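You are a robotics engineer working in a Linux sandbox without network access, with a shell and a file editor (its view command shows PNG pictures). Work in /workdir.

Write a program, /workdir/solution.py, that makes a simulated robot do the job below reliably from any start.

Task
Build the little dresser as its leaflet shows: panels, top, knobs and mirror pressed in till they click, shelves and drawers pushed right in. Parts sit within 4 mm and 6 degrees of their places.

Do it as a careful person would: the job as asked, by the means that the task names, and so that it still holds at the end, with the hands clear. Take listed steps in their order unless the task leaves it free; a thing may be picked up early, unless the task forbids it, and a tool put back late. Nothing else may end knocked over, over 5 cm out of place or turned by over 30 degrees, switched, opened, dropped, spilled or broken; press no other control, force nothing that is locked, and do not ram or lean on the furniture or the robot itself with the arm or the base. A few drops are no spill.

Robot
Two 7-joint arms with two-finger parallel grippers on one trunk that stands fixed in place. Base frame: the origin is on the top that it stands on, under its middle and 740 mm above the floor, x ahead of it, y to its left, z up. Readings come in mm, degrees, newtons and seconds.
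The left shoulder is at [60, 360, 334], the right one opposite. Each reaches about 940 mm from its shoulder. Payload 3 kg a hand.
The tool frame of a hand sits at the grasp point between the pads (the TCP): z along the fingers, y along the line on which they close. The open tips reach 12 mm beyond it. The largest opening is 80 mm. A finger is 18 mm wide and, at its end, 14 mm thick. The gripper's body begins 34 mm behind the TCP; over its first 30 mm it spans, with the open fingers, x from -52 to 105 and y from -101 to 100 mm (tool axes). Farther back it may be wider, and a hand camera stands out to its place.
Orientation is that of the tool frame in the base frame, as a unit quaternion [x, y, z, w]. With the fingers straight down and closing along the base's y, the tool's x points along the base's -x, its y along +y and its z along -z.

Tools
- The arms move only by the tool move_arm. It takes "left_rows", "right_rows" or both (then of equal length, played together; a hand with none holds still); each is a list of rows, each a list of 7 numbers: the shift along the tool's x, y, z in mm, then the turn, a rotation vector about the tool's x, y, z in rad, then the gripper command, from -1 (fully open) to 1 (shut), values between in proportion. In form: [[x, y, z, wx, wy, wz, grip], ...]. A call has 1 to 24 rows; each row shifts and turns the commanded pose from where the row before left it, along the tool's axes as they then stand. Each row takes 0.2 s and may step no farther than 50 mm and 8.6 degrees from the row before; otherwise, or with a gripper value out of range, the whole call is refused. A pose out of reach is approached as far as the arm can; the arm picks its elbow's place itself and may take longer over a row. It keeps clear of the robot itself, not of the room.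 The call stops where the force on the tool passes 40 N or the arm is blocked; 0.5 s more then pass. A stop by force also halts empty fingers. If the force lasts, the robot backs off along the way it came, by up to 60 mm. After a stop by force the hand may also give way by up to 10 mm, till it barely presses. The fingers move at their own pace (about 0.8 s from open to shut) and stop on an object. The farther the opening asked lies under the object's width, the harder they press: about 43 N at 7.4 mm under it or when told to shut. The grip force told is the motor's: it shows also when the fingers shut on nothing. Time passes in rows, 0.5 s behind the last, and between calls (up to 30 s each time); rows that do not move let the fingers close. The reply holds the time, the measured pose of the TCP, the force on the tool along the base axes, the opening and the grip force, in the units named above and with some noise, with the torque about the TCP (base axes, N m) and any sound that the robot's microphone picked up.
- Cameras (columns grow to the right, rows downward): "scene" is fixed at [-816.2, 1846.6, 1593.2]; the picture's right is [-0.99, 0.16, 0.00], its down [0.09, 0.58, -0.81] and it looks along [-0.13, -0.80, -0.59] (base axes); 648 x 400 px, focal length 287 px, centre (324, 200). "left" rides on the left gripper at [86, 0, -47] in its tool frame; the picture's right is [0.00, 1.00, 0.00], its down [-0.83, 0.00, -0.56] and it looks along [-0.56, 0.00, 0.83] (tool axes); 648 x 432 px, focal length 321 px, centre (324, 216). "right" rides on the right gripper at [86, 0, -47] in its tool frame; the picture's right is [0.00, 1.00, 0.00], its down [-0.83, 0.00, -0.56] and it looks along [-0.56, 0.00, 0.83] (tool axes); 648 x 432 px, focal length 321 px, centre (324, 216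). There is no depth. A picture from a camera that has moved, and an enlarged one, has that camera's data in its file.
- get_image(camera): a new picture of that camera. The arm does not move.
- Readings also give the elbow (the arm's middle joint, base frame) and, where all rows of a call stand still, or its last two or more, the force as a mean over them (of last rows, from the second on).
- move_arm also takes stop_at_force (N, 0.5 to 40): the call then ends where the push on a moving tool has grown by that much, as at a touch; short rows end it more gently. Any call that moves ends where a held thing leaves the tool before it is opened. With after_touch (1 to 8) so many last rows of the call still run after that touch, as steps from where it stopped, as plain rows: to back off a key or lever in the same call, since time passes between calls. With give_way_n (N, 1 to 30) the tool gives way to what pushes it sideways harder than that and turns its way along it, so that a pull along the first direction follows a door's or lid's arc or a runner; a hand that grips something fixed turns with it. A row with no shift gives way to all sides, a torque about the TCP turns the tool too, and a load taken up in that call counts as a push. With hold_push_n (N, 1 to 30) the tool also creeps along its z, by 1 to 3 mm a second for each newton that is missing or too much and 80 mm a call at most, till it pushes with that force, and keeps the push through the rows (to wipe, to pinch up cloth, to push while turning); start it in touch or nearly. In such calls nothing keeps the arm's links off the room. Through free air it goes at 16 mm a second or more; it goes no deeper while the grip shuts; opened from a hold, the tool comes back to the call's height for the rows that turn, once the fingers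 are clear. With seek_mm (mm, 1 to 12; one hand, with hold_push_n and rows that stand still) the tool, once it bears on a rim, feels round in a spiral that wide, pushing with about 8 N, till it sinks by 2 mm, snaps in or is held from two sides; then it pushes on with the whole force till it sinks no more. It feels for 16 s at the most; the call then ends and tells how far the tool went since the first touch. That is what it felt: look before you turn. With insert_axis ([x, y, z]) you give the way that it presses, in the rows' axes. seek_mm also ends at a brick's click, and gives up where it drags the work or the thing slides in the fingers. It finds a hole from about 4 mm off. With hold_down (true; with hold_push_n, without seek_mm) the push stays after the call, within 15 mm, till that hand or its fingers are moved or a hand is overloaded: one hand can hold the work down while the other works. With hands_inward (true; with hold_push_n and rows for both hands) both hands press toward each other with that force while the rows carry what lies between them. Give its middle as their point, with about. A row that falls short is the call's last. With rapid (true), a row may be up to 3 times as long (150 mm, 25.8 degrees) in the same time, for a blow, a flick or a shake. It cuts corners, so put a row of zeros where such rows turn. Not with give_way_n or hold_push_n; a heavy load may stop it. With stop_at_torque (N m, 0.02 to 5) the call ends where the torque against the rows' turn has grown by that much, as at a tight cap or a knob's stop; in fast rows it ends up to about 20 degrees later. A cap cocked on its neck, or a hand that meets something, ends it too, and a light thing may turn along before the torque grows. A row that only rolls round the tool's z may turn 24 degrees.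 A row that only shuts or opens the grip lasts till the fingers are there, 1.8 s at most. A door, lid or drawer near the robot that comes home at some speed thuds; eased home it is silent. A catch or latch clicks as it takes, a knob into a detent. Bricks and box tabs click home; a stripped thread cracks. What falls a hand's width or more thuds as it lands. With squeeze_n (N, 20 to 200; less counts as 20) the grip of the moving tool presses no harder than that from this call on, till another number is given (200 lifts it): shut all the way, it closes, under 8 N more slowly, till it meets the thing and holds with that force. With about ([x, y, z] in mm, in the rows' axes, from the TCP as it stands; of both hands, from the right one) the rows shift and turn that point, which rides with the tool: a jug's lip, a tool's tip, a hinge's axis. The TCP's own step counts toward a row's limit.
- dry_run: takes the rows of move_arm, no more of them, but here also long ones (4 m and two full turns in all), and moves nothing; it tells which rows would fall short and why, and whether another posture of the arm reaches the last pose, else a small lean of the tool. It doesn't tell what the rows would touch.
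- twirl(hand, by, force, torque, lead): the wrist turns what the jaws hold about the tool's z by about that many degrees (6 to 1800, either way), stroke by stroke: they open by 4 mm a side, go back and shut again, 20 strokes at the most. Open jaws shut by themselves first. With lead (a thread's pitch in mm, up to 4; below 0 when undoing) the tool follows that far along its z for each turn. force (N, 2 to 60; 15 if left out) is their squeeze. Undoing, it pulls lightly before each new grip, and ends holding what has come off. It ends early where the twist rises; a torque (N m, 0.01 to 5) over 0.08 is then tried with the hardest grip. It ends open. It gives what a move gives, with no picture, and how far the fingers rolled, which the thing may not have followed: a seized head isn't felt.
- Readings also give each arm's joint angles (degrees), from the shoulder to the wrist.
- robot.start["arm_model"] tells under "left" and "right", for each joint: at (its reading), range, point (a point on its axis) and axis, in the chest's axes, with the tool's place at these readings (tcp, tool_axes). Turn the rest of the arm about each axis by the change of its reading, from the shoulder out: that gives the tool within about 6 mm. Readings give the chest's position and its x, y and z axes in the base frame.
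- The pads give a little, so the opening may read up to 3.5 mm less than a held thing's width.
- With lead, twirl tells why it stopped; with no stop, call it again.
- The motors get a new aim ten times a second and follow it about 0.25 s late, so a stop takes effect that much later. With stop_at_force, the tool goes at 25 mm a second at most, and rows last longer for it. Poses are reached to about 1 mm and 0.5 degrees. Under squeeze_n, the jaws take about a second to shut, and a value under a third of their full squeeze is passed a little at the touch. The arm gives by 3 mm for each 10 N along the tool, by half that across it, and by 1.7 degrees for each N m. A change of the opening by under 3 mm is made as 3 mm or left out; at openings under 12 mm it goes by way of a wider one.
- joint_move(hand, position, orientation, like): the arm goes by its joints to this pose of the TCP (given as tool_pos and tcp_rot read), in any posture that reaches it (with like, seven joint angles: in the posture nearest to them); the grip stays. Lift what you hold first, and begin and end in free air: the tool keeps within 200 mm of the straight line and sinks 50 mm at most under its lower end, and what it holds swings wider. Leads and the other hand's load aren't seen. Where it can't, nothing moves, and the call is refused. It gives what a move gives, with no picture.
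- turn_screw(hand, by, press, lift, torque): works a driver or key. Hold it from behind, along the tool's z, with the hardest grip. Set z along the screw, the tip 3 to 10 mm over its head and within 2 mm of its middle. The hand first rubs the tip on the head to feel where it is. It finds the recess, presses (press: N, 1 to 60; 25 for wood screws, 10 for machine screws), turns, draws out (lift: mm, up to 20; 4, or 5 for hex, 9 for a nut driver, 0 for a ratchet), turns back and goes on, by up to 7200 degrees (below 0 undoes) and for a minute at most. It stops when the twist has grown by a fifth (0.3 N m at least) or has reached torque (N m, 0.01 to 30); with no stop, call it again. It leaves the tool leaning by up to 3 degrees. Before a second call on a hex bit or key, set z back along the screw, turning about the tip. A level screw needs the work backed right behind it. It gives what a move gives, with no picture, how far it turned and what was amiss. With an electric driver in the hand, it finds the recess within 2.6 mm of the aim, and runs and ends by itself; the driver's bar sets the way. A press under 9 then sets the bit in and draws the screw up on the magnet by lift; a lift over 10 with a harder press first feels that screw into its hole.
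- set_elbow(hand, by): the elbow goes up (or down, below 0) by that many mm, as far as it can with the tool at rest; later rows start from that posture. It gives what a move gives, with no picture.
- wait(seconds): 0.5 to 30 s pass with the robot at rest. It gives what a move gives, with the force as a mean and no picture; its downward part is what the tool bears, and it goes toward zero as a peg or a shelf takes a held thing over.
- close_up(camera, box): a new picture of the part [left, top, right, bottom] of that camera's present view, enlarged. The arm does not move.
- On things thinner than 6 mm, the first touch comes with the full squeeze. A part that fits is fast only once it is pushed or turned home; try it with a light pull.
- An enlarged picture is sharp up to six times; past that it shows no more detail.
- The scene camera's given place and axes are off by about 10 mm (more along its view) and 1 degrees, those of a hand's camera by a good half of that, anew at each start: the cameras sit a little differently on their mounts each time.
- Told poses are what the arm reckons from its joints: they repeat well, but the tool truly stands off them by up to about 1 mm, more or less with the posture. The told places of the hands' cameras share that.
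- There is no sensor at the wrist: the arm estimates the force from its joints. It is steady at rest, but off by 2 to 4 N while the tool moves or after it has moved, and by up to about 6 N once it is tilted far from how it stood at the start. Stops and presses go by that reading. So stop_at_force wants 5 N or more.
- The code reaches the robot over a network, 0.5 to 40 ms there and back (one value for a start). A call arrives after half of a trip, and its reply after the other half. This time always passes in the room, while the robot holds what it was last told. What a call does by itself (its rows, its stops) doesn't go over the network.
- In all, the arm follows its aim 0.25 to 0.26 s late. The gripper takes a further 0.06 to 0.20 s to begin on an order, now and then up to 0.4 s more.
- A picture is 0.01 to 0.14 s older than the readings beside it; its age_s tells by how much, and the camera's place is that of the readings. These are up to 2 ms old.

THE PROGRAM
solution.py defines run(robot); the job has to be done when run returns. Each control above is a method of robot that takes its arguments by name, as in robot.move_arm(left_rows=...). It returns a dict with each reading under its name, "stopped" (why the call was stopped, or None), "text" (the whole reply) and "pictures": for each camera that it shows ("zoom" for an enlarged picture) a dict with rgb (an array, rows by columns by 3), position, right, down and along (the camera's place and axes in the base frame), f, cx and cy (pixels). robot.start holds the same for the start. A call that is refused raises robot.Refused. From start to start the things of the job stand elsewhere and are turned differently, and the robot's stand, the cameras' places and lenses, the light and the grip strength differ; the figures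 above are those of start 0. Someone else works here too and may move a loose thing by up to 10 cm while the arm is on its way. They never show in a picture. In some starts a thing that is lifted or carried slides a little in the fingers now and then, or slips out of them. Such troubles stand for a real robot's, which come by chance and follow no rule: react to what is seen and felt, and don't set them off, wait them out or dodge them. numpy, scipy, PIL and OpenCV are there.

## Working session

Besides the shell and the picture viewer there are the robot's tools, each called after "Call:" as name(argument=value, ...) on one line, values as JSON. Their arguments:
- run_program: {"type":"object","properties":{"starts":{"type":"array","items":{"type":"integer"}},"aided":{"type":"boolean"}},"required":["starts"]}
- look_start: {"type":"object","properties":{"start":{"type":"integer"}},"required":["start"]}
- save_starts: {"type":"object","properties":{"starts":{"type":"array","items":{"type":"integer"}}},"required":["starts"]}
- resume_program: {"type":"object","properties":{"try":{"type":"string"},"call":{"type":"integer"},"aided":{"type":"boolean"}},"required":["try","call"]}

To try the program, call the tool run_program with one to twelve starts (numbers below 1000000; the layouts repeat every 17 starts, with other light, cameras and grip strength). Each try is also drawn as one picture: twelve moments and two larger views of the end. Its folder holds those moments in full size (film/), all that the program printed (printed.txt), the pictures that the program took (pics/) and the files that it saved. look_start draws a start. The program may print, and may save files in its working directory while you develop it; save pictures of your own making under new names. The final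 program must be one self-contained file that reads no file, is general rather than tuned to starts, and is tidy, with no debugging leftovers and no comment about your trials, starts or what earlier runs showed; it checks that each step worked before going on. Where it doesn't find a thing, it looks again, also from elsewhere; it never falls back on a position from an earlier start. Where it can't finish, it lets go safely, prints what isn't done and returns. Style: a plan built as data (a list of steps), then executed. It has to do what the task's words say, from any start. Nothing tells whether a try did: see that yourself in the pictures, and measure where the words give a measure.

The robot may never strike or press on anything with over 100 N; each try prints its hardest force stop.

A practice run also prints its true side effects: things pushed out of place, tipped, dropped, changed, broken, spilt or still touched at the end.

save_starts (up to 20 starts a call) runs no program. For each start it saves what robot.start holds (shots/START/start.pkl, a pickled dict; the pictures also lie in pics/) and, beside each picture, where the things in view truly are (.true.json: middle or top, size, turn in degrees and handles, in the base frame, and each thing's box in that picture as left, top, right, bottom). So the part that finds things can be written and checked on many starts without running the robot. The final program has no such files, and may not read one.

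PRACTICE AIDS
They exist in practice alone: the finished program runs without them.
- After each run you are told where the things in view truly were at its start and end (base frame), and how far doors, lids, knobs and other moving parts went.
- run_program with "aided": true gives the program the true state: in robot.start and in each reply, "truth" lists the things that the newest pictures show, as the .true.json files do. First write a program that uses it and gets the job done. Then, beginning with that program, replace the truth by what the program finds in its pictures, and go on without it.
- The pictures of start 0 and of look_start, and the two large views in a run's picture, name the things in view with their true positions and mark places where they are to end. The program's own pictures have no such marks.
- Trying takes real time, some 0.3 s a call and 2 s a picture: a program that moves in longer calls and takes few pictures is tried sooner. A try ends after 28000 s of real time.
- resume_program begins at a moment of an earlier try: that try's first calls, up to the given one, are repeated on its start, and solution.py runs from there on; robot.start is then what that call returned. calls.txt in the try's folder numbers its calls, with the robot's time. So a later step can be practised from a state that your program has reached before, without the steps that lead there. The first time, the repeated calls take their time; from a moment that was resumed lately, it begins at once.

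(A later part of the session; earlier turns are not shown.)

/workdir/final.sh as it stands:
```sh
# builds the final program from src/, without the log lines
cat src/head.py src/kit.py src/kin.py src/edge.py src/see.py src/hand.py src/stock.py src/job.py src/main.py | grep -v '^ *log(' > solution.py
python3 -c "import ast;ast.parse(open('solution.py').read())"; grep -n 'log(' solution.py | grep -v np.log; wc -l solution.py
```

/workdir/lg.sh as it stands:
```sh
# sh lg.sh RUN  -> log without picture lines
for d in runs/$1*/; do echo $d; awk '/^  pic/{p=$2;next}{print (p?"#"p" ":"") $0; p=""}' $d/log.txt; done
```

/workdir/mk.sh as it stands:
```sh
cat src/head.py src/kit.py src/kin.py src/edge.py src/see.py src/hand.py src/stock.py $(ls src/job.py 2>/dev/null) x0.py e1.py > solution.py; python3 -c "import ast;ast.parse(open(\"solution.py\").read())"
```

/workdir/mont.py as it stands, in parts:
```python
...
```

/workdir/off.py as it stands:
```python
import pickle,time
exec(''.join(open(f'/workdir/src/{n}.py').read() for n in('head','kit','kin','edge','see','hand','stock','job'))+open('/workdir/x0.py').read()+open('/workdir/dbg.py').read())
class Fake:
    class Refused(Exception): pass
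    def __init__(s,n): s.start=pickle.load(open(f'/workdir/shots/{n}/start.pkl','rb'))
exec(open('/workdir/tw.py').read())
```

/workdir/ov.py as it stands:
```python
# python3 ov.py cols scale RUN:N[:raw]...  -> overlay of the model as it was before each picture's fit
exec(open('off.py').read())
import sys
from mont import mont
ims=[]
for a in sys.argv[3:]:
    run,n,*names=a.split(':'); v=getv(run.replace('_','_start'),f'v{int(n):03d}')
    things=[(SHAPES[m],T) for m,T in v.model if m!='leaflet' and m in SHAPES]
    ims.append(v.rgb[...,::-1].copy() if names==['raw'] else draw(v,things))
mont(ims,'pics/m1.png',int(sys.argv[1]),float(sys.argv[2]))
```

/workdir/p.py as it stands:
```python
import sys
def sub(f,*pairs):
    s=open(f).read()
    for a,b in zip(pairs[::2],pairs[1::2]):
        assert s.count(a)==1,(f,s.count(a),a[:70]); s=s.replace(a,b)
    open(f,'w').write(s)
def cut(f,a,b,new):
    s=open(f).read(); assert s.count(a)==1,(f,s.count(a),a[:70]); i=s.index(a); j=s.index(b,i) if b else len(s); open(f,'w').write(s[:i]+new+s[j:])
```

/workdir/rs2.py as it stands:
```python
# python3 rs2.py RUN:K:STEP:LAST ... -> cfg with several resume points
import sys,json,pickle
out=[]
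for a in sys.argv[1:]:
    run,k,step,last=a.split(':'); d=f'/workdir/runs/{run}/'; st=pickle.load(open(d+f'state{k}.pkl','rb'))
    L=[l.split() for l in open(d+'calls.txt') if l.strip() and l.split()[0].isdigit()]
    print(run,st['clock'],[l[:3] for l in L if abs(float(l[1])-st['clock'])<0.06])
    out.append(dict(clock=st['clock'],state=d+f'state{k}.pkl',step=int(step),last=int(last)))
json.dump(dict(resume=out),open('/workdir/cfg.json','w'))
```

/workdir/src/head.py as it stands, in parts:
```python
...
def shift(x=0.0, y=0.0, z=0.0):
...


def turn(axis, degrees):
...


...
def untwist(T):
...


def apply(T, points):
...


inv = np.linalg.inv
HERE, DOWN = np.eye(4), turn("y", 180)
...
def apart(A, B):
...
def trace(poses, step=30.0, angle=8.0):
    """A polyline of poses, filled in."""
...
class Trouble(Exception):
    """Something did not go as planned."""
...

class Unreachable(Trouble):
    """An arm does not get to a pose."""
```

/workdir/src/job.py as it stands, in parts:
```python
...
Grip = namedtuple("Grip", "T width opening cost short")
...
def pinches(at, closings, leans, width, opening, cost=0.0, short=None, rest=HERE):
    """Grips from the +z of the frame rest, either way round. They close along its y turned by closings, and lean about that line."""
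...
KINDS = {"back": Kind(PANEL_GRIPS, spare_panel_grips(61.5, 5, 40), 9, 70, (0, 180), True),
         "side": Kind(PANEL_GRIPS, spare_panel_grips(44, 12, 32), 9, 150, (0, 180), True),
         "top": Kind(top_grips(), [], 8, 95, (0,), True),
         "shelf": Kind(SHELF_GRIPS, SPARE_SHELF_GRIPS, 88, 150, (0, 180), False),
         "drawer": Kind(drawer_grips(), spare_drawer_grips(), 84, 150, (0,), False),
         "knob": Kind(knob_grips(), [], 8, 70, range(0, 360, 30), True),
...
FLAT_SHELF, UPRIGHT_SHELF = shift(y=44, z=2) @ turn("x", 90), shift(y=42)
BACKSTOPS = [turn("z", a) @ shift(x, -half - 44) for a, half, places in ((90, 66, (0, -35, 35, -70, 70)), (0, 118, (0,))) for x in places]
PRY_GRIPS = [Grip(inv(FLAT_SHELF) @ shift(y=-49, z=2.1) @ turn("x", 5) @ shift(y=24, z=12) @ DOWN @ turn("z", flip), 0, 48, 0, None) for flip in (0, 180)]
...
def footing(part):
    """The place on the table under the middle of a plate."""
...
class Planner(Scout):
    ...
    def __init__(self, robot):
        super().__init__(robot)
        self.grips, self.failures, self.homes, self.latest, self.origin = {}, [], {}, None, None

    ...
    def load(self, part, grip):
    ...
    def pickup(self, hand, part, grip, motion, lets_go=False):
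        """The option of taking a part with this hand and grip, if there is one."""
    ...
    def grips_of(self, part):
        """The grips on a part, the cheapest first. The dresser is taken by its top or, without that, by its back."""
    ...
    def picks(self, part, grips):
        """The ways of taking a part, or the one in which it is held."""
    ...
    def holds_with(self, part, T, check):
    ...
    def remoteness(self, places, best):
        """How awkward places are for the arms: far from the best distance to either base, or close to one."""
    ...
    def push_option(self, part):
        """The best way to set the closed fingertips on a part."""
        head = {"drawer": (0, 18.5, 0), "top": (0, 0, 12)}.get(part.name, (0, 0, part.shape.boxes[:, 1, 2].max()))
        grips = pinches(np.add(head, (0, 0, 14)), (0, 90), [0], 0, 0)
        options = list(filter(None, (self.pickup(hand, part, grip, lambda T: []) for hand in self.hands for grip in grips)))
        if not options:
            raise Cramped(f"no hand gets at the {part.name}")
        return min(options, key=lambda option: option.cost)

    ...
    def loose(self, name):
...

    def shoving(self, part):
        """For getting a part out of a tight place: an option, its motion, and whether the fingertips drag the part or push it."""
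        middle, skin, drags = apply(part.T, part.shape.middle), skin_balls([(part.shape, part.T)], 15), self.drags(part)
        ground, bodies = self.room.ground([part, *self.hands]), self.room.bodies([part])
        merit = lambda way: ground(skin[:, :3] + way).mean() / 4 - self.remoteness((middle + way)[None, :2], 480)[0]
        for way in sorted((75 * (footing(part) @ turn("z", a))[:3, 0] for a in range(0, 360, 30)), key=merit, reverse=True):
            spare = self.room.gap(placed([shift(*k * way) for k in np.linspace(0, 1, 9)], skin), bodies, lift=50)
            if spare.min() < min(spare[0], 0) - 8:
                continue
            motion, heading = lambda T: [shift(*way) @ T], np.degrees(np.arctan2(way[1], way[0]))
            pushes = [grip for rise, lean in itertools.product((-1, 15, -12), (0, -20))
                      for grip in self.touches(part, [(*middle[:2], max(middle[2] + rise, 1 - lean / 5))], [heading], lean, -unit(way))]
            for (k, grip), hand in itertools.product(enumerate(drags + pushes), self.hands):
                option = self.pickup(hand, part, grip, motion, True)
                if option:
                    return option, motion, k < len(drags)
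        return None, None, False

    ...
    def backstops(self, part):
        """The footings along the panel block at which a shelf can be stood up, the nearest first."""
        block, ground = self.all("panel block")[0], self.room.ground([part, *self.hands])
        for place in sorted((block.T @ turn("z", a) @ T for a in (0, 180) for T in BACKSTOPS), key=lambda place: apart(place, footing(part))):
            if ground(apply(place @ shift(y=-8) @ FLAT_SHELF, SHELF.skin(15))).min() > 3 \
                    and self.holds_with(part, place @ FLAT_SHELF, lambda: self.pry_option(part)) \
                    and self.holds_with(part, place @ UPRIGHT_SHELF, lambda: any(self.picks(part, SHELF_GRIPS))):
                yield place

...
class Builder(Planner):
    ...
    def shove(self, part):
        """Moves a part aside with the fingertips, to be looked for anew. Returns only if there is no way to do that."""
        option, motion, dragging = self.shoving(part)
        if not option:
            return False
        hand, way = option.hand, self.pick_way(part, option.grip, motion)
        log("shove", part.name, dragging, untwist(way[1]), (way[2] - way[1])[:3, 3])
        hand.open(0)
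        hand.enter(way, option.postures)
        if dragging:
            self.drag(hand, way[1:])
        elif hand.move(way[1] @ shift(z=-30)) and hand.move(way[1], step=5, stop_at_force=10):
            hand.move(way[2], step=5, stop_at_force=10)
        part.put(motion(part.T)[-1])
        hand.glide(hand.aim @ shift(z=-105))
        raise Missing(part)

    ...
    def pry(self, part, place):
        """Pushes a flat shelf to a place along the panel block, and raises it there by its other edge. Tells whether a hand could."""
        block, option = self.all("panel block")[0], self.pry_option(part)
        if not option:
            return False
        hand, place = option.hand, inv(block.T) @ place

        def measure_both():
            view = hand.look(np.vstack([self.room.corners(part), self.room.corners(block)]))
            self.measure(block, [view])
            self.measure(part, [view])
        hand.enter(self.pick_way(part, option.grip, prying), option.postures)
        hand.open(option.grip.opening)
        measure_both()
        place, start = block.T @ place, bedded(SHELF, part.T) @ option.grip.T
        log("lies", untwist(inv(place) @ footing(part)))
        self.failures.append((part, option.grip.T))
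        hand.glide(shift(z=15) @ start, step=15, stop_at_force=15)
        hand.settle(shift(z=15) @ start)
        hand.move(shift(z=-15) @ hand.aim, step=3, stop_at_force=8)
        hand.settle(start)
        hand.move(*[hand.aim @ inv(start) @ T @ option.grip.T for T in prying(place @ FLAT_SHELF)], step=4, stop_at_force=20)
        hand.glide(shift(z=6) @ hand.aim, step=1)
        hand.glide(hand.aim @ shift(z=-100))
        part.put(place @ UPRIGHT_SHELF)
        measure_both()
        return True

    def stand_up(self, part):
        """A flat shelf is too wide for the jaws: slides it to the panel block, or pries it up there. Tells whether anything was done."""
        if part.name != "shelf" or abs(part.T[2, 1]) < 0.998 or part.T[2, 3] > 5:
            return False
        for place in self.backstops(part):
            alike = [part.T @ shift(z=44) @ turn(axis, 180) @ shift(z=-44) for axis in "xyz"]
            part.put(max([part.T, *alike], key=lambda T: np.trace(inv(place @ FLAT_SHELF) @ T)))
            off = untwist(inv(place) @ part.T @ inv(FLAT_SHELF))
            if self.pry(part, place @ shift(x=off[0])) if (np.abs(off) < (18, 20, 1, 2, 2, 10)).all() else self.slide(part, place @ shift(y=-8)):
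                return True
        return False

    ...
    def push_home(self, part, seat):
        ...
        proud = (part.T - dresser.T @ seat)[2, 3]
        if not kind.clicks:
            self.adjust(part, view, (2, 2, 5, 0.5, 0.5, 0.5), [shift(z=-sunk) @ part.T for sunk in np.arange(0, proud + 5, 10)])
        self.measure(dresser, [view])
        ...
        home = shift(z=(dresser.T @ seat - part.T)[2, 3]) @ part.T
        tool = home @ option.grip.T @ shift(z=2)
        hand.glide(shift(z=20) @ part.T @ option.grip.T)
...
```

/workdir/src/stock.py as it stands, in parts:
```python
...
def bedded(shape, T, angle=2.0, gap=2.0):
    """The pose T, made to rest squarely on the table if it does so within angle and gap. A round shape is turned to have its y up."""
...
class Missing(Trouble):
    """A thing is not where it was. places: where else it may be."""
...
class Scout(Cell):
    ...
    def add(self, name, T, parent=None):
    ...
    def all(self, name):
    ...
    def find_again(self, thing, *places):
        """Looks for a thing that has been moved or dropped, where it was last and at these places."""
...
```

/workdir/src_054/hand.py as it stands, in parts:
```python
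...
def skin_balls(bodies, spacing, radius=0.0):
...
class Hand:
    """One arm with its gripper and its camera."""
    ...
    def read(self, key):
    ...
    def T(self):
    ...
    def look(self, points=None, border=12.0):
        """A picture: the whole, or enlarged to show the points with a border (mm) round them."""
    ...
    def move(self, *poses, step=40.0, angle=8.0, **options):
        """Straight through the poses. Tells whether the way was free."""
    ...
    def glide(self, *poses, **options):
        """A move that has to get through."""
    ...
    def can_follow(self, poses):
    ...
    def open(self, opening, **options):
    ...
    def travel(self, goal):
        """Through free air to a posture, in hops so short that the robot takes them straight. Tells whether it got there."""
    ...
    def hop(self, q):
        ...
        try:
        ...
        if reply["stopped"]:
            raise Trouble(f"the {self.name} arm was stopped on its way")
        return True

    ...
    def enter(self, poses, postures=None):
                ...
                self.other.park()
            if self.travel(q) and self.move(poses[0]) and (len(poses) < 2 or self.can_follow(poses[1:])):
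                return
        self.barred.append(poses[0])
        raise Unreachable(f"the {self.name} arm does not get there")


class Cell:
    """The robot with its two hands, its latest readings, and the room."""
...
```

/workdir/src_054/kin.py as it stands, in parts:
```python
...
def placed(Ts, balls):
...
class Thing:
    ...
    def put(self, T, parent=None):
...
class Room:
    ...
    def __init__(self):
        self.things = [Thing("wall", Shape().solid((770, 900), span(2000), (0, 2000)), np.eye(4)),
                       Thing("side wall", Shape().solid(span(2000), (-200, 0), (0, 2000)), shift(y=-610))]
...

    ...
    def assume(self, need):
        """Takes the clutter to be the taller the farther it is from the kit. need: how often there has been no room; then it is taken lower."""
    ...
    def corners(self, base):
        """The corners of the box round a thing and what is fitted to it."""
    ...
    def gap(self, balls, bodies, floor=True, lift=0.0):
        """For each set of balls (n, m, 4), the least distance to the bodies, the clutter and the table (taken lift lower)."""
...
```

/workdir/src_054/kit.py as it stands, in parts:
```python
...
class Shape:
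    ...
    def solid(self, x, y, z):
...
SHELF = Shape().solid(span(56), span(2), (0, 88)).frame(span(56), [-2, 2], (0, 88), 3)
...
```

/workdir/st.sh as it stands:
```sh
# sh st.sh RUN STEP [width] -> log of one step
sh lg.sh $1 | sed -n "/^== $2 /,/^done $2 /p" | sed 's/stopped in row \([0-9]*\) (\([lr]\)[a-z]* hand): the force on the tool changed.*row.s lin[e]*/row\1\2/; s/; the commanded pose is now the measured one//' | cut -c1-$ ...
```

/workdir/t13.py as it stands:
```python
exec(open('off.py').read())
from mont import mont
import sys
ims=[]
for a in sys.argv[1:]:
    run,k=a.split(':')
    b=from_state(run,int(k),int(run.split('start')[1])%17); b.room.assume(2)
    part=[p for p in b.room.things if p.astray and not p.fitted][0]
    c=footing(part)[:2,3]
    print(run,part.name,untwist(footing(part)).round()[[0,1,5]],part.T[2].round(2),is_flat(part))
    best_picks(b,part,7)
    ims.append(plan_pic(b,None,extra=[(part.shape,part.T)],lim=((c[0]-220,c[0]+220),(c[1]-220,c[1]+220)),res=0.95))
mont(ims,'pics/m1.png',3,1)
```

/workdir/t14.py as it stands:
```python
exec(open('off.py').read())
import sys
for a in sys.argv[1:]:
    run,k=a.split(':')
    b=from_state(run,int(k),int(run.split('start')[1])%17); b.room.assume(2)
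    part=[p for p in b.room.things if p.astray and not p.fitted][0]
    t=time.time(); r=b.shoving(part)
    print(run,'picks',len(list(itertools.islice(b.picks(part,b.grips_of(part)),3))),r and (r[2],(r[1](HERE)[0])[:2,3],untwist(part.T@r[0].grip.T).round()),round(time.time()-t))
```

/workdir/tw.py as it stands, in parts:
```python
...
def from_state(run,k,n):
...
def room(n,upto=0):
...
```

```bash
cd /workdir && python3 - <<'E'
import pickle,glob,numpy as np
ys=[]
for f in sorted(glob.glob('runs/05[48]*/state1.pkl')):
    r=pickle.load(open(f,'rb'))['remote']>0
    k=[np.argmin(r[i]) for i in range(20,140) if r[i,5]]
    ys.append(-750+5*np.percentile(k,10) if k else None)
print(ys)
from p import *
sub('src/kin.py','solid((770, 900)','solid((750, 900)')
sub('src/head.py','''class Unreachable(Trouble):''','''class Bumped(Trouble):
    """An arm has met something on its way."""


class Unreachable(Trouble):''')
sub('src/hand.py','''            raise Trouble(f"the {self.name} arm was stopped on its way")''',
'''            raise (Trouble if "left the tool" in reply["stopped"] else Bumped)(f"the {self.name} arm was stopped on its way")''',
'''            if self.travel(q) and self.move(poses[0]) and (len(poses) < 2 or self.can_follow(poses[1:])):
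                return
''','''            try:
                if self.travel(q) and self.move(poses[0]) and (len(poses) < 2 or self.can_follow(poses[1:])):
                    return
            except Bumped:
                self.barred.append(poses[0])
                raise
''')
sub('src/job.py','''        grips = pinches(np.add(head, (0, 0, 14)), (0, 90), [0], 0, 0)
        options = list(filter(None, (self.pickup(hand, part, grip, lambda T: []) for hand in self.hands for grip in grips)))
''','''        grips = pinches(np.add(head, (0, 0, 14)), (0, 90), [0], 0, 0)
        if KINDS[part.name].clicks and self.room.need:
            grips += pinches(np.add(head, (0, 0, 16.7)), [0], (-25, 25, -40, 40), 0, 0)
        options = list(filter(None, (self.pickup(hand, part, grip, lambda T: []) for hand in self.hands for grip in grips)))
''',
'tool = home @ option.grip.T @ shift(z=2)','tool = shift(z=-2) @ home @ option.grip.T',
'''        part.put(motion(part.T)[-1])
        hand.glide(hand.aim @ shift(z=-105))
        raise Missing(part)''','''        self.visited.append(footing(part))
        part.put(motion(part.T)[-1])
        hand.move(hand.aim @ shift(z=-105))
        raise Missing(part)''',
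'self.grips, self.failures, self.homes, self.latest, self.origin = {}, [], {}, None, None',
'self.grips, self.failures, self.homes, self.visited, self.latest, self.origin = {}, [], {}, [], None, None')
cut('src/job.py','    def shoving(self, part):','            motion, heading = lambda T','''    def escapes(self, part):
        """Straight shifts of a part, the best first: to where it can be taken, or else to where it has room and has not been."""
        ground, bodies, skin = self.room.ground([part, *self.hands]), self.room.bodies([part]), skin_balls([(part.shape, part.T)], 15)
        here, lying, ways = footing(part), bedded(part.shape, part.T, 35, 60), []
        for heading, far in itertools.product(range(0, 360, 20), (50, 90, 140, 200, 270)):
            way = far * (here @ turn("z", heading))[:3, 0]
            spare = self.room.gap(placed([shift(*k * way) for k in np.linspace(0, 1, far // 8)], skin), bodies, lift=50)
            if spare.min() > min(spare[0], 0) - 5 and spare[-1] > min(spare[0], 3) and all(apart(shift(*way) @ here, T) > 45 for T in self.visited):
                takeable = self.holds_with(part, shift(*way) @ lying, lambda: spare[-1] > 3 and any(self.picks(part, self.grips_of(part))))
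                cost = self.remoteness((here[:3, 3] + way)[None, :2], 480)[0] - ground(skin[:, :3] + way).mean() / 4 + far / 100 - 20 * takeable
                ways.append((cost, way))
        return [way for _, way in sorted(ways, key=lambda pair: pair[0])]

    def shoving(self, part):
        """For getting a part out of a tight place: an option, its motion, and whether the fingertips drag the part or push it."""
        middle, drags = apply(part.T, part.shape.middle), self.drags(part)
        for way in self.escapes(part):
''')
E
python3 t14.py 058_start2:2 058_start6:4 058_start8:4 058_start14:2 054_start5:9 054_start7:9 053_start7:8 061_start6:4; python3 - <<'E'
exec(open('/workdir/off.py').read())
b=from_state('060_start4',2,4); b.room.assume(1); o=b.push_option(b.all('back')[0]); print(o.hand.name,untwist(o.grip.T))
E
```

```text
[np.float64(-750.0), np.float64(-750.0), np.float64(-750.0), None, np.float64(-750.0), np.float64(-750.0), np.float64(-750.0), np.float64(-750.0), np.float64(-750.0), np.float64(-750.0), np.float64(-750.0), np.float64(-645.0), np.float64(-720.0), np.float64(-750.0)]
058_start2 picks 0 (True, array([-47.08, -16.83]), array([435., 466.,  36., -90., 156.,   0.])) 6
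058_start6 picks 0 (True, array([ 37.51, 196.45]), array([594., 398.,  43.,   0., 180.,  -0.])) 5
left [   0.     0.   144.7   -0.  -140.    -0. ]Traceback (most recent call last):
  File "/workdir/t14.py", line 8, in <module>
    print(run,'picks',len(list(itertools.islice(b.picks(part,b.grips_of(part)),3))),r and (r[2],(r[1](HERE)[0])[:2,3],untwist(part.T@r[0].grip.T).round()),round(time.time()-t))
                                                                                                 ~~~~^^^^^^
TypeError: 'NoneType' object is not callable
```

```bash
cd /workdir && sed -i 's/,r and (r\[2\]/,r[0] and (r[2]/' t14.py && sed -i 's/spare.min() > min(spare\[0\], 0) - 5/spare.min() > min(spare[0], 0) - 8/' src/job.py && python3 t14.py 058_start2:2 058_start6:4 058_start8:4 058_start14:2 054_start5:9 054_start7:9 053_start7:8 061_start6:4; python3 rs2.py 058_start2:2:1:1 058_start4:2:1:1 058_start6:4:3:3 054_start7:9:8:8 054_start5:9:8:8 >/dev/null; sh mk.sh
```

```text
058_start2 picks 0 (True, array([-47.08, -16.83]), array([435., 466.,  36., -90., 156.,   0.])) 7
058_start6 picks 0 (True, array([ 37.51, 196.45]), array([594., 398.,  43.,   0., 180.,  -0.])) 5
058_start8 picks 0 None 23
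058_start14 picks 0 (True, array([ 64.05, -63.23]), array([ 506.,  468.,   26., -127.,  127.,   -0.])) 6
054_start5 picks 0 (True, array([-37.72, -32.82]), array([386., 317.,  35.,  90., 156.,   0.])) 2
054_start7 picks 0 (True, array([107.47, 168.67]), array([ 443.,  282.,   41., -127.,  127.,   -0.])) 1
053_start7 picks 0 (False, array([139.85,  -6.55]), array([365., 218.,  67., 130., 124.,   0.])) 7
061_start6 picks 0 (True, array([ 0.43, 50.  ]), array([ 645.,  379.,   31., -174.,  -47.,   -0.])) 4
```

Call:
resume_program(try="058_start6", call=248)

```text
start 6: the program ran to its end; ended at 510 s after 127 calls; force stops 0; side effects: none; picture: runs/064_start6/film.png
truly, at the start (base frame, mm): dresser plinth middle [295.0, 139.0, 9.0], turned -120.0 degrees; slide-in shelf middle [495.0, 375.0, 49.0], turned -1.0 degrees; slide-in shelf middle [494.0, 334.0, 49.0], turned -1.0 degrees; little drawer middle [250.0, -19.0, 19.0], turned 177.0 degrees; little drawer middle [425.0, -14.0, 19.0], turned -180.0 degrees; little drawer middle [256.0, -163.0, 19.0], turned 174.0 degrees; back panel middle [497.0, 498.0, 80.0], turned -1.0 degrees; side panel middle [497.0, 457.0, 80.0], turned -91.0 degrees; side panel middle [496.0, 416.0, 80.0], turned -91.0 degrees; dresser top middle [265.0, 412.0, 14.0], turned 26.0 degrees; round mirror middle [494.0, 293.0, 57.0], turned -1.0 degrees; dresser leaflet middle [626.0, 31.0, 133.0], turned -90.0 degrees; dish divider middle [265.0, 595.0, 35.0], turned -180.0 degrees; dish divider middle [265.0, 635.0, 35.0], turned -180.0 degrees; panel block middle [495.0, 396.0, 10.0], turned -91.0 degrees; dish divider middle [265.0, 675.0, 35.0], turned -180.0 degrees
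truly, at the end (base frame, mm): dresser plinth middle [295.0, 139.0, 9.0], turned -120.0 degrees; slide-in shelf middle [493.0, 375.0, 49.0], turned -1.0 degrees; slide-in shelf middle [493.0, 334.0, 49.0], turned -1.0 degrees; little drawer middle [250.0, -19.0, 19.0], turned 177.0 degrees; little drawer middle [425.0, -14.0, 19.0], turned -180.0 degrees; little drawer middle [256.0, -163.0, 19.0], turned 174.0 degrees; back panel middle [333.0, 116.0, 79.0], turned -120.0 degrees; side panel middle [263.0, 89.0, 79.0], turned 59.0 degrees; side panel middle [323.0, 191.0, 79.0], turned -121.0 degrees; dresser top middle [265.0, 412.0, 14.0], turned 26.0 degrees; drawer knob middle [380.0, -108.0, 20.0], turned -126.0 degrees; drawer knob middle [421.0, -137.0, 20.0], turned -126.0 degrees; drawer knob middle [462.0, -166.0, 20.0], turned -126.0 degrees; round mirror middle [493.0, 293.0, 57.0], turned -1.0 degrees; knob block middle [421.0, -137.0, 9.0], turned -126.0 degrees; dresser leaflet middle [626.0, 31.0, 133.0], turned -90.0 degrees
press the right side in: no grip gets the side to its place
press the right side in: no grip gets the side to its place
press the right side in: the side is not where it was
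press the right side in: the side is not where it was
```

Call:
resume_program(try="058_start4", call=125)

```text
start 4: the program ran to its end; ended at 228 s after 50 calls; force stops 0; side effects: none; picture: runs/065_start4/film.png
truly, at the start (base frame, mm): dresser plinth middle [341.0, 462.0, 9.0], turned 151.0 degrees; slide-in shelf middle [497.0, 671.0, 49.0], turned -8.0 degrees; slide-in shelf middle [492.0, 630.0, 49.0], turned -8.0 degrees; little drawer middle [236.0, 303.0, 19.0], turned 180.0 degrees; little drawer middle [444.0, 301.0, 19.0], turned 179.0 degrees; little drawer middle [284.0, 149.0, 19.0], turned -179.0 degrees; back panel middle [514.0, 793.0, 80.0], turned -8.0 degrees; side panel middle [508.0, 752.0, 80.0], turned -98.0 degrees; side panel middle [503.0, 712.0, 80.0], turned -98.0 degrees; dresser top middle [182.0, 661.0, 14.0], turned -104.0 degrees; drawer knob middle [451.0, 125.0, 8.0], turned -118.0 degrees; drawer knob middle [512.0, 86.0, 8.0], turned 35.0 degrees; round mirror middle [486.0, 590.0, 57.0], turned -8.0 degrees; knob block middle [434.0, 176.0, 9.0], turned -90.0 degrees; white corner tray middle [469.0, -40.0, 15.0], turned -90.0 degrees; dresser leaflet middle [627.0, 328.0, 133.0], turned -88.0 degrees
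truly, at the end (base frame, mm): dresser plinth middle [340.0, 462.0, 9.0], turned 151.0 degrees; slide-in shelf middle [497.0, 671.0, 49.0], turned -8.0 degrees; slide-in shelf middle [492.0, 630.0, 49.0], turned -8.0 degrees; little drawer middle [236.0, 303.0, 19.0], turned 180.0 degrees; little drawer middle [444.0, 301.0, 19.0], turned 179.0 degrees; little drawer middle [284.0, 149.0, 19.0], turned -179.0 degrees; back panel middle [319.0, 423.0, 79.0], turned 151.0 degrees; side panel middle [509.0, 752.0, 80.0], turned -98.0 degrees; side panel middle [503.0, 712.0, 80.0], turned -98.0 degrees; dresser top middle [182.0, 661.0, 14.0], turned -104.0 degrees; round mirror middle [486.0, 590.0, 57.0], turned -8.0 degrees; dresser leaflet middle [627.0, 328.0, 133.0], turned -88.0 degrees; knob block middle [434.0, 176.0, 9.0], turned -90.0 degrees; panel block middle [500.0, 691.0, 10.0], turned -98.0 degrees
press the back panel in: no hand gets at the back
```

Call:
resume_program(try="054_start7", call=493)

```text
start 7: the program ran to its end; ended at 1303 s after 484 calls; force stops 0; side effects: none; picture: runs/066_start7/film.png
truly, at the start (base frame, mm): dresser plinth middle [238.0, 113.0, 9.0], turned 44.0 degrees; slide-in shelf middle [441.0, 237.0, 49.0], turned -3.0 degrees; slide-in shelf middle [439.0, 196.0, 49.0], turned -3.0 degrees; little drawer middle [200.0, -88.0, 19.0], turned 155.0 degrees; little drawer middle [420.0, -116.0, 19.0], turned -178.0 degrees; little drawer middle [228.0, -253.0, 19.0], turned 167.0 degrees; back panel middle [447.0, 360.0, 80.0], turned -3.0 degrees; side panel middle [445.0, 319.0, 80.0], turned -93.0 degrees; side panel middle [443.0, 278.0, 80.0], turned -93.0 degrees; dresser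 top middle [233.0, 328.0, 14.0], turned -71.0 degrees; drawer knob middle [446.0, -243.0, 20.0], turned -92.0 degrees; drawer knob middle [477.0, -292.0, 8.0], turned -1.0 degrees; round mirror middle [438.0, 155.0, 57.0], turned -3.0 degrees; dresser leaflet middle [646.0, -77.0, 133.0], turned -91.0 degrees; dish divider middle [265.0, 495.0, 35.0], turned -180.0 degrees; carousel leaflet middle [459.0, 750.0, 133.0], turned -90.0 degrees
truly, at the end (base frame, mm): dresser plinth middle [423.0, 27.0, 54.0], turned 76.0 degrees; slide-in shelf middle [558.0, 291.0, 2.0], turned -92.0 degrees; slide-in shelf middle [375.0, 39.0, 57.0], turned 76.0 degrees; little drawer middle [200.0, -88.0, 19.0], turned 155.0 degrees; little drawer middle [420.0, -116.0, 19.0], turned -178.0 degrees; little drawer middle [228.0, -253.0, 19.0], turned 167.0 degrees; back panel middle [356.0, 45.0, 10.0], turned -104.0 degrees; side panel middle [370.0, 102.0, 57.0], turned -104.0 degrees; side panel middle [341.0, -13.0, 57.0], turned 76.0 degrees; dresser top middle [282.0, 63.0, 54.0], turned 76.0 degrees; round mirror middle [437.0, 155.0, 57.0], turned -1.0 degrees
slide shelf 2 in: no grip gets the shelf to its place
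slide shelf 2 in: no grip gets the shelf to its place
slide shelf 2 in: the shelf is not where it was
slide shelf 2 in: the shelf is not where it was
slide shelf 2 in: the shelf is not where it was
slide shelf 2 in: the shelf is not where it was
slide shelf 2 in: the shelf is not where it was
slide shelf 2 in: the shelf is not where it was
slide shelf 2 in: the shelf is not where it was
slide shelf 2 in: the shelf is not where it was
slide shelf 2 in: no grip gets the shelf to its place
slide shelf 2 in: no grip gets the shelf to its place
FAILED 8
```

```bash
cd /workdir && sh st.sh 066_start7 8 150 | grep 'shove\|again' | head -20; python3 t13.py 066_start7:9; python3 - <<'E'
exec(open('/workdir/off.py').read())
b=from_state('066_start7',9,7); b.room.assume(2); p=b.loose('shelf')[0]
print([untwist(T).round()[[0,1,5]] for T in b.backstops(p)])
E
```

```text
shove shelf True [443.4 281.9 41.2 -127.3 127.3 -0.0] [107.5 168.7 0.0]
#4 again shelf [501.9 408.1 0.0] 4 0.69 83.49 [517.0 439.8 -1.7 73.2 -0.8 -2.9]
shove shelf True [515.2 397.7 33.0 -127.3 127.3 -0.0] [10.9 48.8 0.0]
#8 again shelf [520.7 401.6 0.0] 4 0.77 110.75 [517.4 373.0 0.1 2.8 124.6 127.0]
#16 again shelf [557.3 307.6 0.0] 4 0.77 102.39 [599.5 323.7 1.9 -70.9 -67.1 68.1]
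#22 again shelf [556.0 315.4 0.0] 4 0.79 111.99 [510.2 326.9 1.5 -68.5 70.9 -71.0]
#28 again shelf [554.8 309.4 0.0] 4 0.77 102.67 [597.4 323.6 2.3 -71.2 -68.4 67.5]
#34 again shelf [553.8 316.3 0.0] 4 0.80 115.36 [509.2 327.1 1.0 69.5 68.0 67.4]
#40 again shelf [552.9 307.1 0.0] 4 0.73 91.80 [595.4 324.5 2.1 68.8 -71.1 -70.0]
#46 again shelf [552.1 304.3 0.0] 4 0.77 105.64 [507.1 327.3 1.9 70.1 68.8 67.8]
[array([548., 290.,  89.]), array([549., 325.,  89.]), array([547., 255.,  89.]), array([546., 220.,  89.])]Traceback (most recent call last):
  File "/workdir/t13.py", line 10, in <module>
    print(run,part.name,untwist(footing(part)).round()[[0,1,5]],part.T[2].round(2),is_flat(part))
                                                                                   ^^^^^^^
NameError: name 'is_flat' is not defined
```

```bash
cd /workdir && sed -i 's/,is_flat(part))/)/' t13.py; sh st.sh 066_start7 8 210 | sed -n '/#8 again/,/#28 again/p' | grep -v '^  pic' | head -30; python3 ov.py 3 0.7 066_7:11 066_7:12 066_7:18
```

```text
#8 again shelf [520.7 401.6 0.0] 4 0.77 110.75 [517.4 373.0 0.1 2.8 124.6 127.0]
#9 measure shelf 0.64 [-0.1 -1.4 0.0 0.0 0.0 -0.0]
  STOP 764.30 row11l 8 [37.5 34.5 -35.7 137.0 55.7 23.6 40.8] [519.9 415.2 16.0 124.2 -130.3 -0.0] [0.7 1.1 2.0]
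dragged [0.3 -0.5 1.0 0.0 0.0 -0.0] [-1.1 0.5 1.2 -0.0 -0.2 0.1] [2.2 4.5 9.0]
#10 measure shelf 0.82 [4.0 1.8 -0.5 0.0 0.0 1.9]
#11 measure panel block 0.66 [0.1 0.4 -0.2 0.0 -0.0 -0.4]
measure shelf 0.80 [-0.0 -0.1 -0.3 0.0 -0.0 0.1]
lies [0.5 -9.8 -0.2 0.1 0.0 2.4]
#12 measure panel block 0.75 [-0.9 -0.5 -0.2 0.0 0.0 0.6]
measure shelf 0.29 [-0.8 -0.6 -0.0 -0.0 -0.0 1.5]
measure shelf 0.26 [-1.8 -15.2 0.0 -0.0 -0.0 1.5]
TROUBLE the shelf is not where it was
#16 again shelf [557.3 307.6 0.0] 4 0.77 102.39 [599.5 323.7 1.9 -70.9 -67.1 68.1]
#17 measure panel block 0.89 [-0.6 -1.6 -0.0 -0.0 -0.0 0.2]
measure shelf 0.69 [-1.3 -0.4 -0.3 -0.0 -0.0 0.4]
lies [0.6 -0.3 0.0 0.1 0.1 0.3]
#18 measure panel block 0.74 [-1.6 1.0 -0.1 -0.0 -0.0 -0.0]
measure shelf 0.07 [-1.3 2.6 0.0 0.0 -0.0 -0.4]
measure shelf 0.13 [-4.4 2.8 0.0 -0.0 -0.0 -4.1]
TROUBLE the shelf is not where it was
#22 again shelf [556.0 315.4 0.0] 4 0.79 111.99 [510.2 326.9 1.5 -68.5 70.9 -71.0]
#23 measure panel block 0.78 [1.4 1.0 -0.2 0.0 -0.0 -0.0]
measure shelf 0.79 [-1.3 0.9 -0.1 0.0 -0.0 0.2]
lies [-0.2 0.9 0.3 0.1 0.1 0.3]
#24 measure panel block 0.76 [-1.4 0.1 -0.4 0.0 -0.0 0.3]
measure shelf 0.21 [-1.7 -1.7 0.0 -0.0 0.0 0.6]
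measure shelf 0.18 [-2.4 -15.2 0.0 -0.0 0.0 -0.1]
TROUBLE the shelf is not where it was
#28 again shelf [554.8 309.4 0.0] 4 0.77 102.67 [597.4 323.6 2.3 -71.2 -68.4 67.5]
```

View /workdir/pics/m1.png

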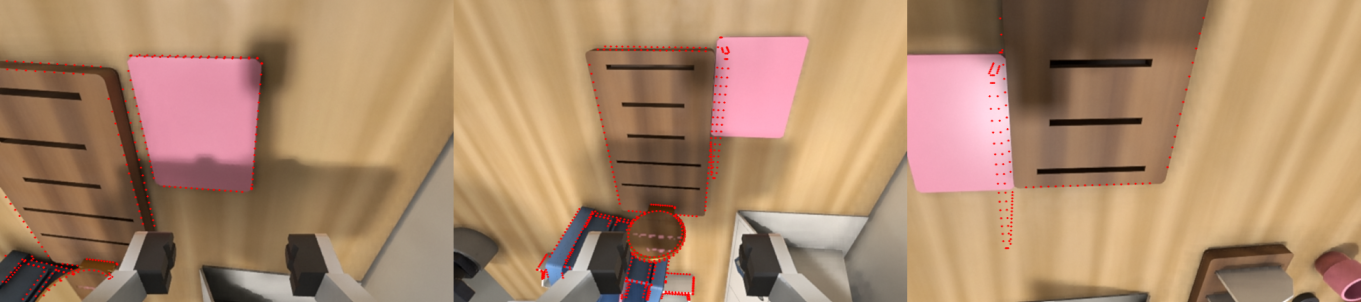

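```bash
cd /workdir && cat > exp.py <<'E'
part=b.loose('shelf')[0]; b.room.assume(1)
_mv=Hand.move
def mv(s,*p,**k):
    if k.get('stop_at_force')==20 and len(p)>15:
        out=[]
        for i in range(0,20,2):
            _mv(s,*p[i:i+2],**k); out.append(f"{s.T[2,3]:.0f}:{s.read('ft_force')[0]:.0f}/{s.read('ft_force')[2]:.0f}")
            if i in (2,8,18): s.look(b.room.corners(part),40)
        print(s.name,untwist(s.T).round(),' '.join(out)); return True
    return _mv(s,*p,**k)
Hand.move=mv
for dz in (0,-0.8):
    PRY_GRIPS[:]=[Grip(inv(FLAT_SHELF) @ shift(y=-49, z=2.1+dz) @ turn("x", 5) @ shift(y=24, z=12) @ DOWN @ turn("z", flip), 0, 48, 0, None) for flip in (0, 180)]
    try: print(dz,b.stand_up(part)); break
    except Missing: print(dz,'failed'); b.find_again(part)
E
python3 rs2.py 066_start7:9:20:20; sh mk.sh
```

```text
066_start7 1298.9 [['973', '1298.9', 's'], ['974', '1298.9', 's']]
```

Call:
resume_program(try="066_start7", call=974)

```text
start 7: the program ran to its end; ended at 1312 s after 12 calls; force stops 0; side effects: none; picture: runs/067_start7/film.png
truly, at the start (base frame, mm): dresser plinth middle [238.0, 113.0, 9.0], turned 44.0 degrees; slide-in shelf middle [441.0, 237.0, 49.0], turned -3.0 degrees; slide-in shelf middle [439.0, 196.0, 49.0], turned -3.0 degrees; little drawer middle [200.0, -88.0, 19.0], turned 155.0 degrees; little drawer middle [420.0, -116.0, 19.0], turned -178.0 degrees; little drawer middle [228.0, -253.0, 19.0], turned 167.0 degrees; back panel middle [447.0, 360.0, 80.0], turned -3.0 degrees; side panel middle [445.0, 319.0, 80.0], turned -93.0 degrees; side panel middle [443.0, 278.0, 80.0], turned -93.0 degrees; dresser top middle [233.0, 328.0, 14.0], turned -71.0 degrees; drawer knob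 middle [446.0, -243.0, 20.0], turned -92.0 degrees; drawer knob middle [477.0, -292.0, 8.0], turned -1.0 degrees; round mirror middle [438.0, 155.0, 57.0], turned -3.0 degrees; dresser leaflet middle [646.0, -77.0, 133.0], turned -91.0 degrees; dish divider middle [265.0, 495.0, 35.0], turned -180.0 degrees; carousel leaflet middle [459.0, 750.0, 133.0], turned -90.0 degrees
truly, at the end (base frame, mm): dresser plinth middle [423.0, 27.0, 54.0], turned 76.0 degrees; slide-in shelf middle [559.0, 325.0, 2.0], turned -92.0 degrees; slide-in shelf middle [375.0, 39.0, 57.0], turned 76.0 degrees; little drawer middle [200.0, -88.0, 19.0], turned 155.0 degrees; little drawer middle [420.0, -116.0, 19.0], turned -178.0 degrees; little drawer middle [228.0, -253.0, 19.0], turned 167.0 degrees; back panel middle [356.0, 45.0, 10.0], turned -104.0 degrees; side panel middle [370.0, 102.0, 57.0], turned -104.0 degrees; side panel middle [341.0, -13.0, 57.0], turned 76.0 degrees; dresser top middle [282.0, 63.0, 54.0], turned 76.0 degrees; round mirror middle [437.0, 155.0, 57.0], turned -1.0 degrees; panel block middle [439.0, 257.0, 10.0], turned -91.0 degrees; dish divider middle [265.0, 495.0, 35.0], turned -180.0 degrees; dish divider middle [265.0, 535.0, 35.0], turned -180.0 degrees; divider block middle [265.0, 555.0, 9.0], turned -90.0 degrees; dish divider middle [265.0, 575.0, 35.0], turned -180.0 degrees
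0 True
```

```bash
cd /workdir && python3 - <<'E'
from p import *
sub('src/job.py','(np.abs(off) < (18, 20, 1, 2, 2, 10)).all()','(np.abs(off[[0, 1, 5]]) < (18, 20, 10)).all()')
sub('exp.py',"try: print(dz,b.stand_up(part)); break","try:\n        for _ in range(3): print(dz,b.stand_up(part))\n        break")
E
sh mk.sh
```

```text
(no output)
```

Call:
resume_program(try="066_start7", call=974)

```text
start 7: the program ran to its end; ended at 1335 s after 32 calls; force stops 0; side effects: none; picture: runs/068_start7/film.png
truly, at the start (base frame, mm): dresser plinth middle [238.0, 113.0, 9.0], turned 44.0 degrees; slide-in shelf middle [441.0, 237.0, 49.0], turned -3.0 degrees; slide-in shelf middle [439.0, 196.0, 49.0], turned -3.0 degrees; little drawer middle [200.0, -88.0, 19.0], turned 155.0 degrees; little drawer middle [420.0, -116.0, 19.0], turned -178.0 degrees; little drawer middle [228.0, -253.0, 19.0], turned 167.0 degrees; back panel middle [447.0, 360.0, 80.0], turned -3.0 degrees; side panel middle [445.0, 319.0, 80.0], turned -93.0 degrees; side panel middle [443.0, 278.0, 80.0], turned -93.0 degrees; dresser top middle [233.0, 328.0, 14.0], turned -71.0 degrees; drawer knob middle [446.0, -243.0, 20.0], turned -92.0 degrees; drawer knob middle [477.0, -292.0, 8.0], turned -1.0 degrees; round mirror middle [438.0, 155.0, 57.0], turned -3.0 degrees; dresser leaflet middle [646.0, -77.0, 133.0], turned -91.0 degrees; dish divider middle [265.0, 495.0, 35.0], turned -180.0 degrees; carousel leaflet middle [459.0, 750.0, 133.0], turned -90.0 degrees
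truly, at the end (base frame, mm): dresser plinth middle [423.0, 27.0, 54.0], turned 76.0 degrees; slide-in shelf middle [559.0, 324.0, 2.0], turned -91.0 degrees; slide-in shelf middle [375.0, 39.0, 57.0], turned 76.0 degrees; little drawer middle [200.0, -88.0, 19.0], turned 155.0 degrees; little drawer middle [420.0, -116.0, 19.0], turned -178.0 degrees; little drawer middle [228.0, -253.0, 19.0], turned 167.0 degrees; back panel middle [356.0, 45.0, 10.0], turned -104.0 degrees; side panel middle [370.0, 102.0, 57.0], turned -104.0 degrees; side panel middle [341.0, -13.0, 57.0], turned 76.0 degrees; dresser top middle [282.0, 63.0, 54.0], turned 76.0 degrees; round mirror middle [437.0, 155.0, 57.0], turned -1.0 degrees; panel block middle [439.0, 257.0, 10.0], turned -91.0 degrees; dish divider middle [265.0, 495.0, 35.0], turned -180.0 degrees; dish divider middle [265.0, 535.0, 35.0], turned -180.0 degrees; divider block middle [265.0, 555.0, 9.0], turned -90.0 degrees; dish divider middle [265.0, 575.0, 35.0], turned -180.0 degrees
0 True
0 True
0 True
```

```bash
cd /workdir && python3 - <<'E'
from p import *
sub('src/job.py','part.put(max([part.T, *alike], key=lambda T: np.trace(inv(place @ FLAT_SHELF) @ T)))','part.put(bedded(SHELF, max([part.T, *alike], key=lambda T: np.trace(inv(place @ FLAT_SHELF) @ T)), 5, 5))')
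E
sh mk.sh
```

```text
(no output)
```

Call:
resume_program(try="066_start7", call=974)

```text
start 7: the program ran to its end; ended at 1334 s after 35 calls; force stops 0; side effects: none; picture: runs/069_start7/film.png
truly, at the start (base frame, mm): dresser plinth middle [238.0, 113.0, 9.0], turned 44.0 degrees; slide-in shelf middle [441.0, 237.0, 49.0], turned -3.0 degrees; slide-in shelf middle [439.0, 196.0, 49.0], turned -3.0 degrees; little drawer middle [200.0, -88.0, 19.0], turned 155.0 degrees; little drawer middle [420.0, -116.0, 19.0], turned -178.0 degrees; little drawer middle [228.0, -253.0, 19.0], turned 167.0 degrees; back panel middle [447.0, 360.0, 80.0], turned -3.0 degrees; side panel middle [445.0, 319.0, 80.0], turned -93.0 degrees; side panel middle [443.0, 278.0, 80.0], turned -93.0 degrees; dresser top middle [233.0, 328.0, 14.0], turned -71.0 degrees; drawer knob middle [446.0, -243.0, 20.0], turned -92.0 degrees; drawer knob middle [477.0, -292.0, 8.0], turned -1.0 degrees; round mirror middle [438.0, 155.0, 57.0], turned -3.0 degrees; dresser leaflet middle [646.0, -77.0, 133.0], turned -91.0 degrees; dish divider middle [265.0, 495.0, 35.0], turned -180.0 degrees; carousel leaflet middle [459.0, 750.0, 133.0], turned -90.0 degrees
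truly, at the end (base frame, mm): dresser plinth middle [423.0, 27.0, 54.0], turned 76.0 degrees; slide-in shelf middle [503.0, 293.0, 44.0], turned -90.0 degrees; slide-in shelf middle [375.0, 39.0, 57.0], turned 76.0 degrees; little drawer middle [200.0, -88.0, 19.0], turned 155.0 degrees; little drawer middle [420.0, -116.0, 19.0], turned -178.0 degrees; little drawer middle [228.0, -253.0, 19.0], turned 167.0 degrees; back panel middle [356.0, 45.0, 10.0], turned -104.0 degrees; side panel middle [370.0, 102.0, 57.0], turned -104.0 degrees; side panel middle [341.0, -13.0, 57.0], turned 76.0 degrees; dresser top middle [282.0, 63.0, 54.0], turned 76.0 degrees; round mirror middle [434.0, 154.0, 57.0], turned 0.0 degrees; panel block middle [434.0, 256.0, 10.0], turned -90.0 degrees; dish divider middle [265.0, 495.0, 35.0], turned -180.0 degrees; dish divider middle [265.0, 535.0, 35.0], turned -180.0 degrees; divider block middle [265.0, 555.0, 9.0], turned -90.0 degrees; dish divider middle [265.0, 575.0, 35.0], turned -180.0 degrees
left [ 481.  293.  102. -127. -124.    5.] 22:4/0 36:1/1 50:3/-0 62:4/2 74:3/3 84:6/4 92:4/5 97:5/6 101:2/9 102:2/11
0 True
0 False
0 False
```

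```bash
cd /workdir && rm exp.py && python3 - <<'E'
from p import *
sub('src/job.py','''        """The footings along the panel block at which a shelf can be stood up, the nearest first."""
''','''        """The footings along the panel block at which a shelf can be stood up, first the near ones where that has not been tried."""
''',
'''        for place in sorted((block.T @ turn("z", a) @ T for a in (0, 180) for T in BACKSTOPS), key=lambda place: apart(place, footing(part))):
''','''        effort = lambda place: apart(place, footing(part)) + 100 * sum(apart(place, T) < 25 for T in self.visited)
        for place in sorted((block.T @ turn("z", a) @ T for a in (0, 180) for T in BACKSTOPS), key=effort):
''',
'''        self.failures.append((part, option.grip.T))
        hand.glide(shift(z=15) @ start''','''        self.failures.append((part, option.grip.T))
        self.visited.append(place)
        hand.glide(shift(z=15) @ start''')
E
echo '{"last":99}' > cfg.json; sh mk.sh; rm -rf src_070; cp -r src src_070
```

```text
(no output)
```

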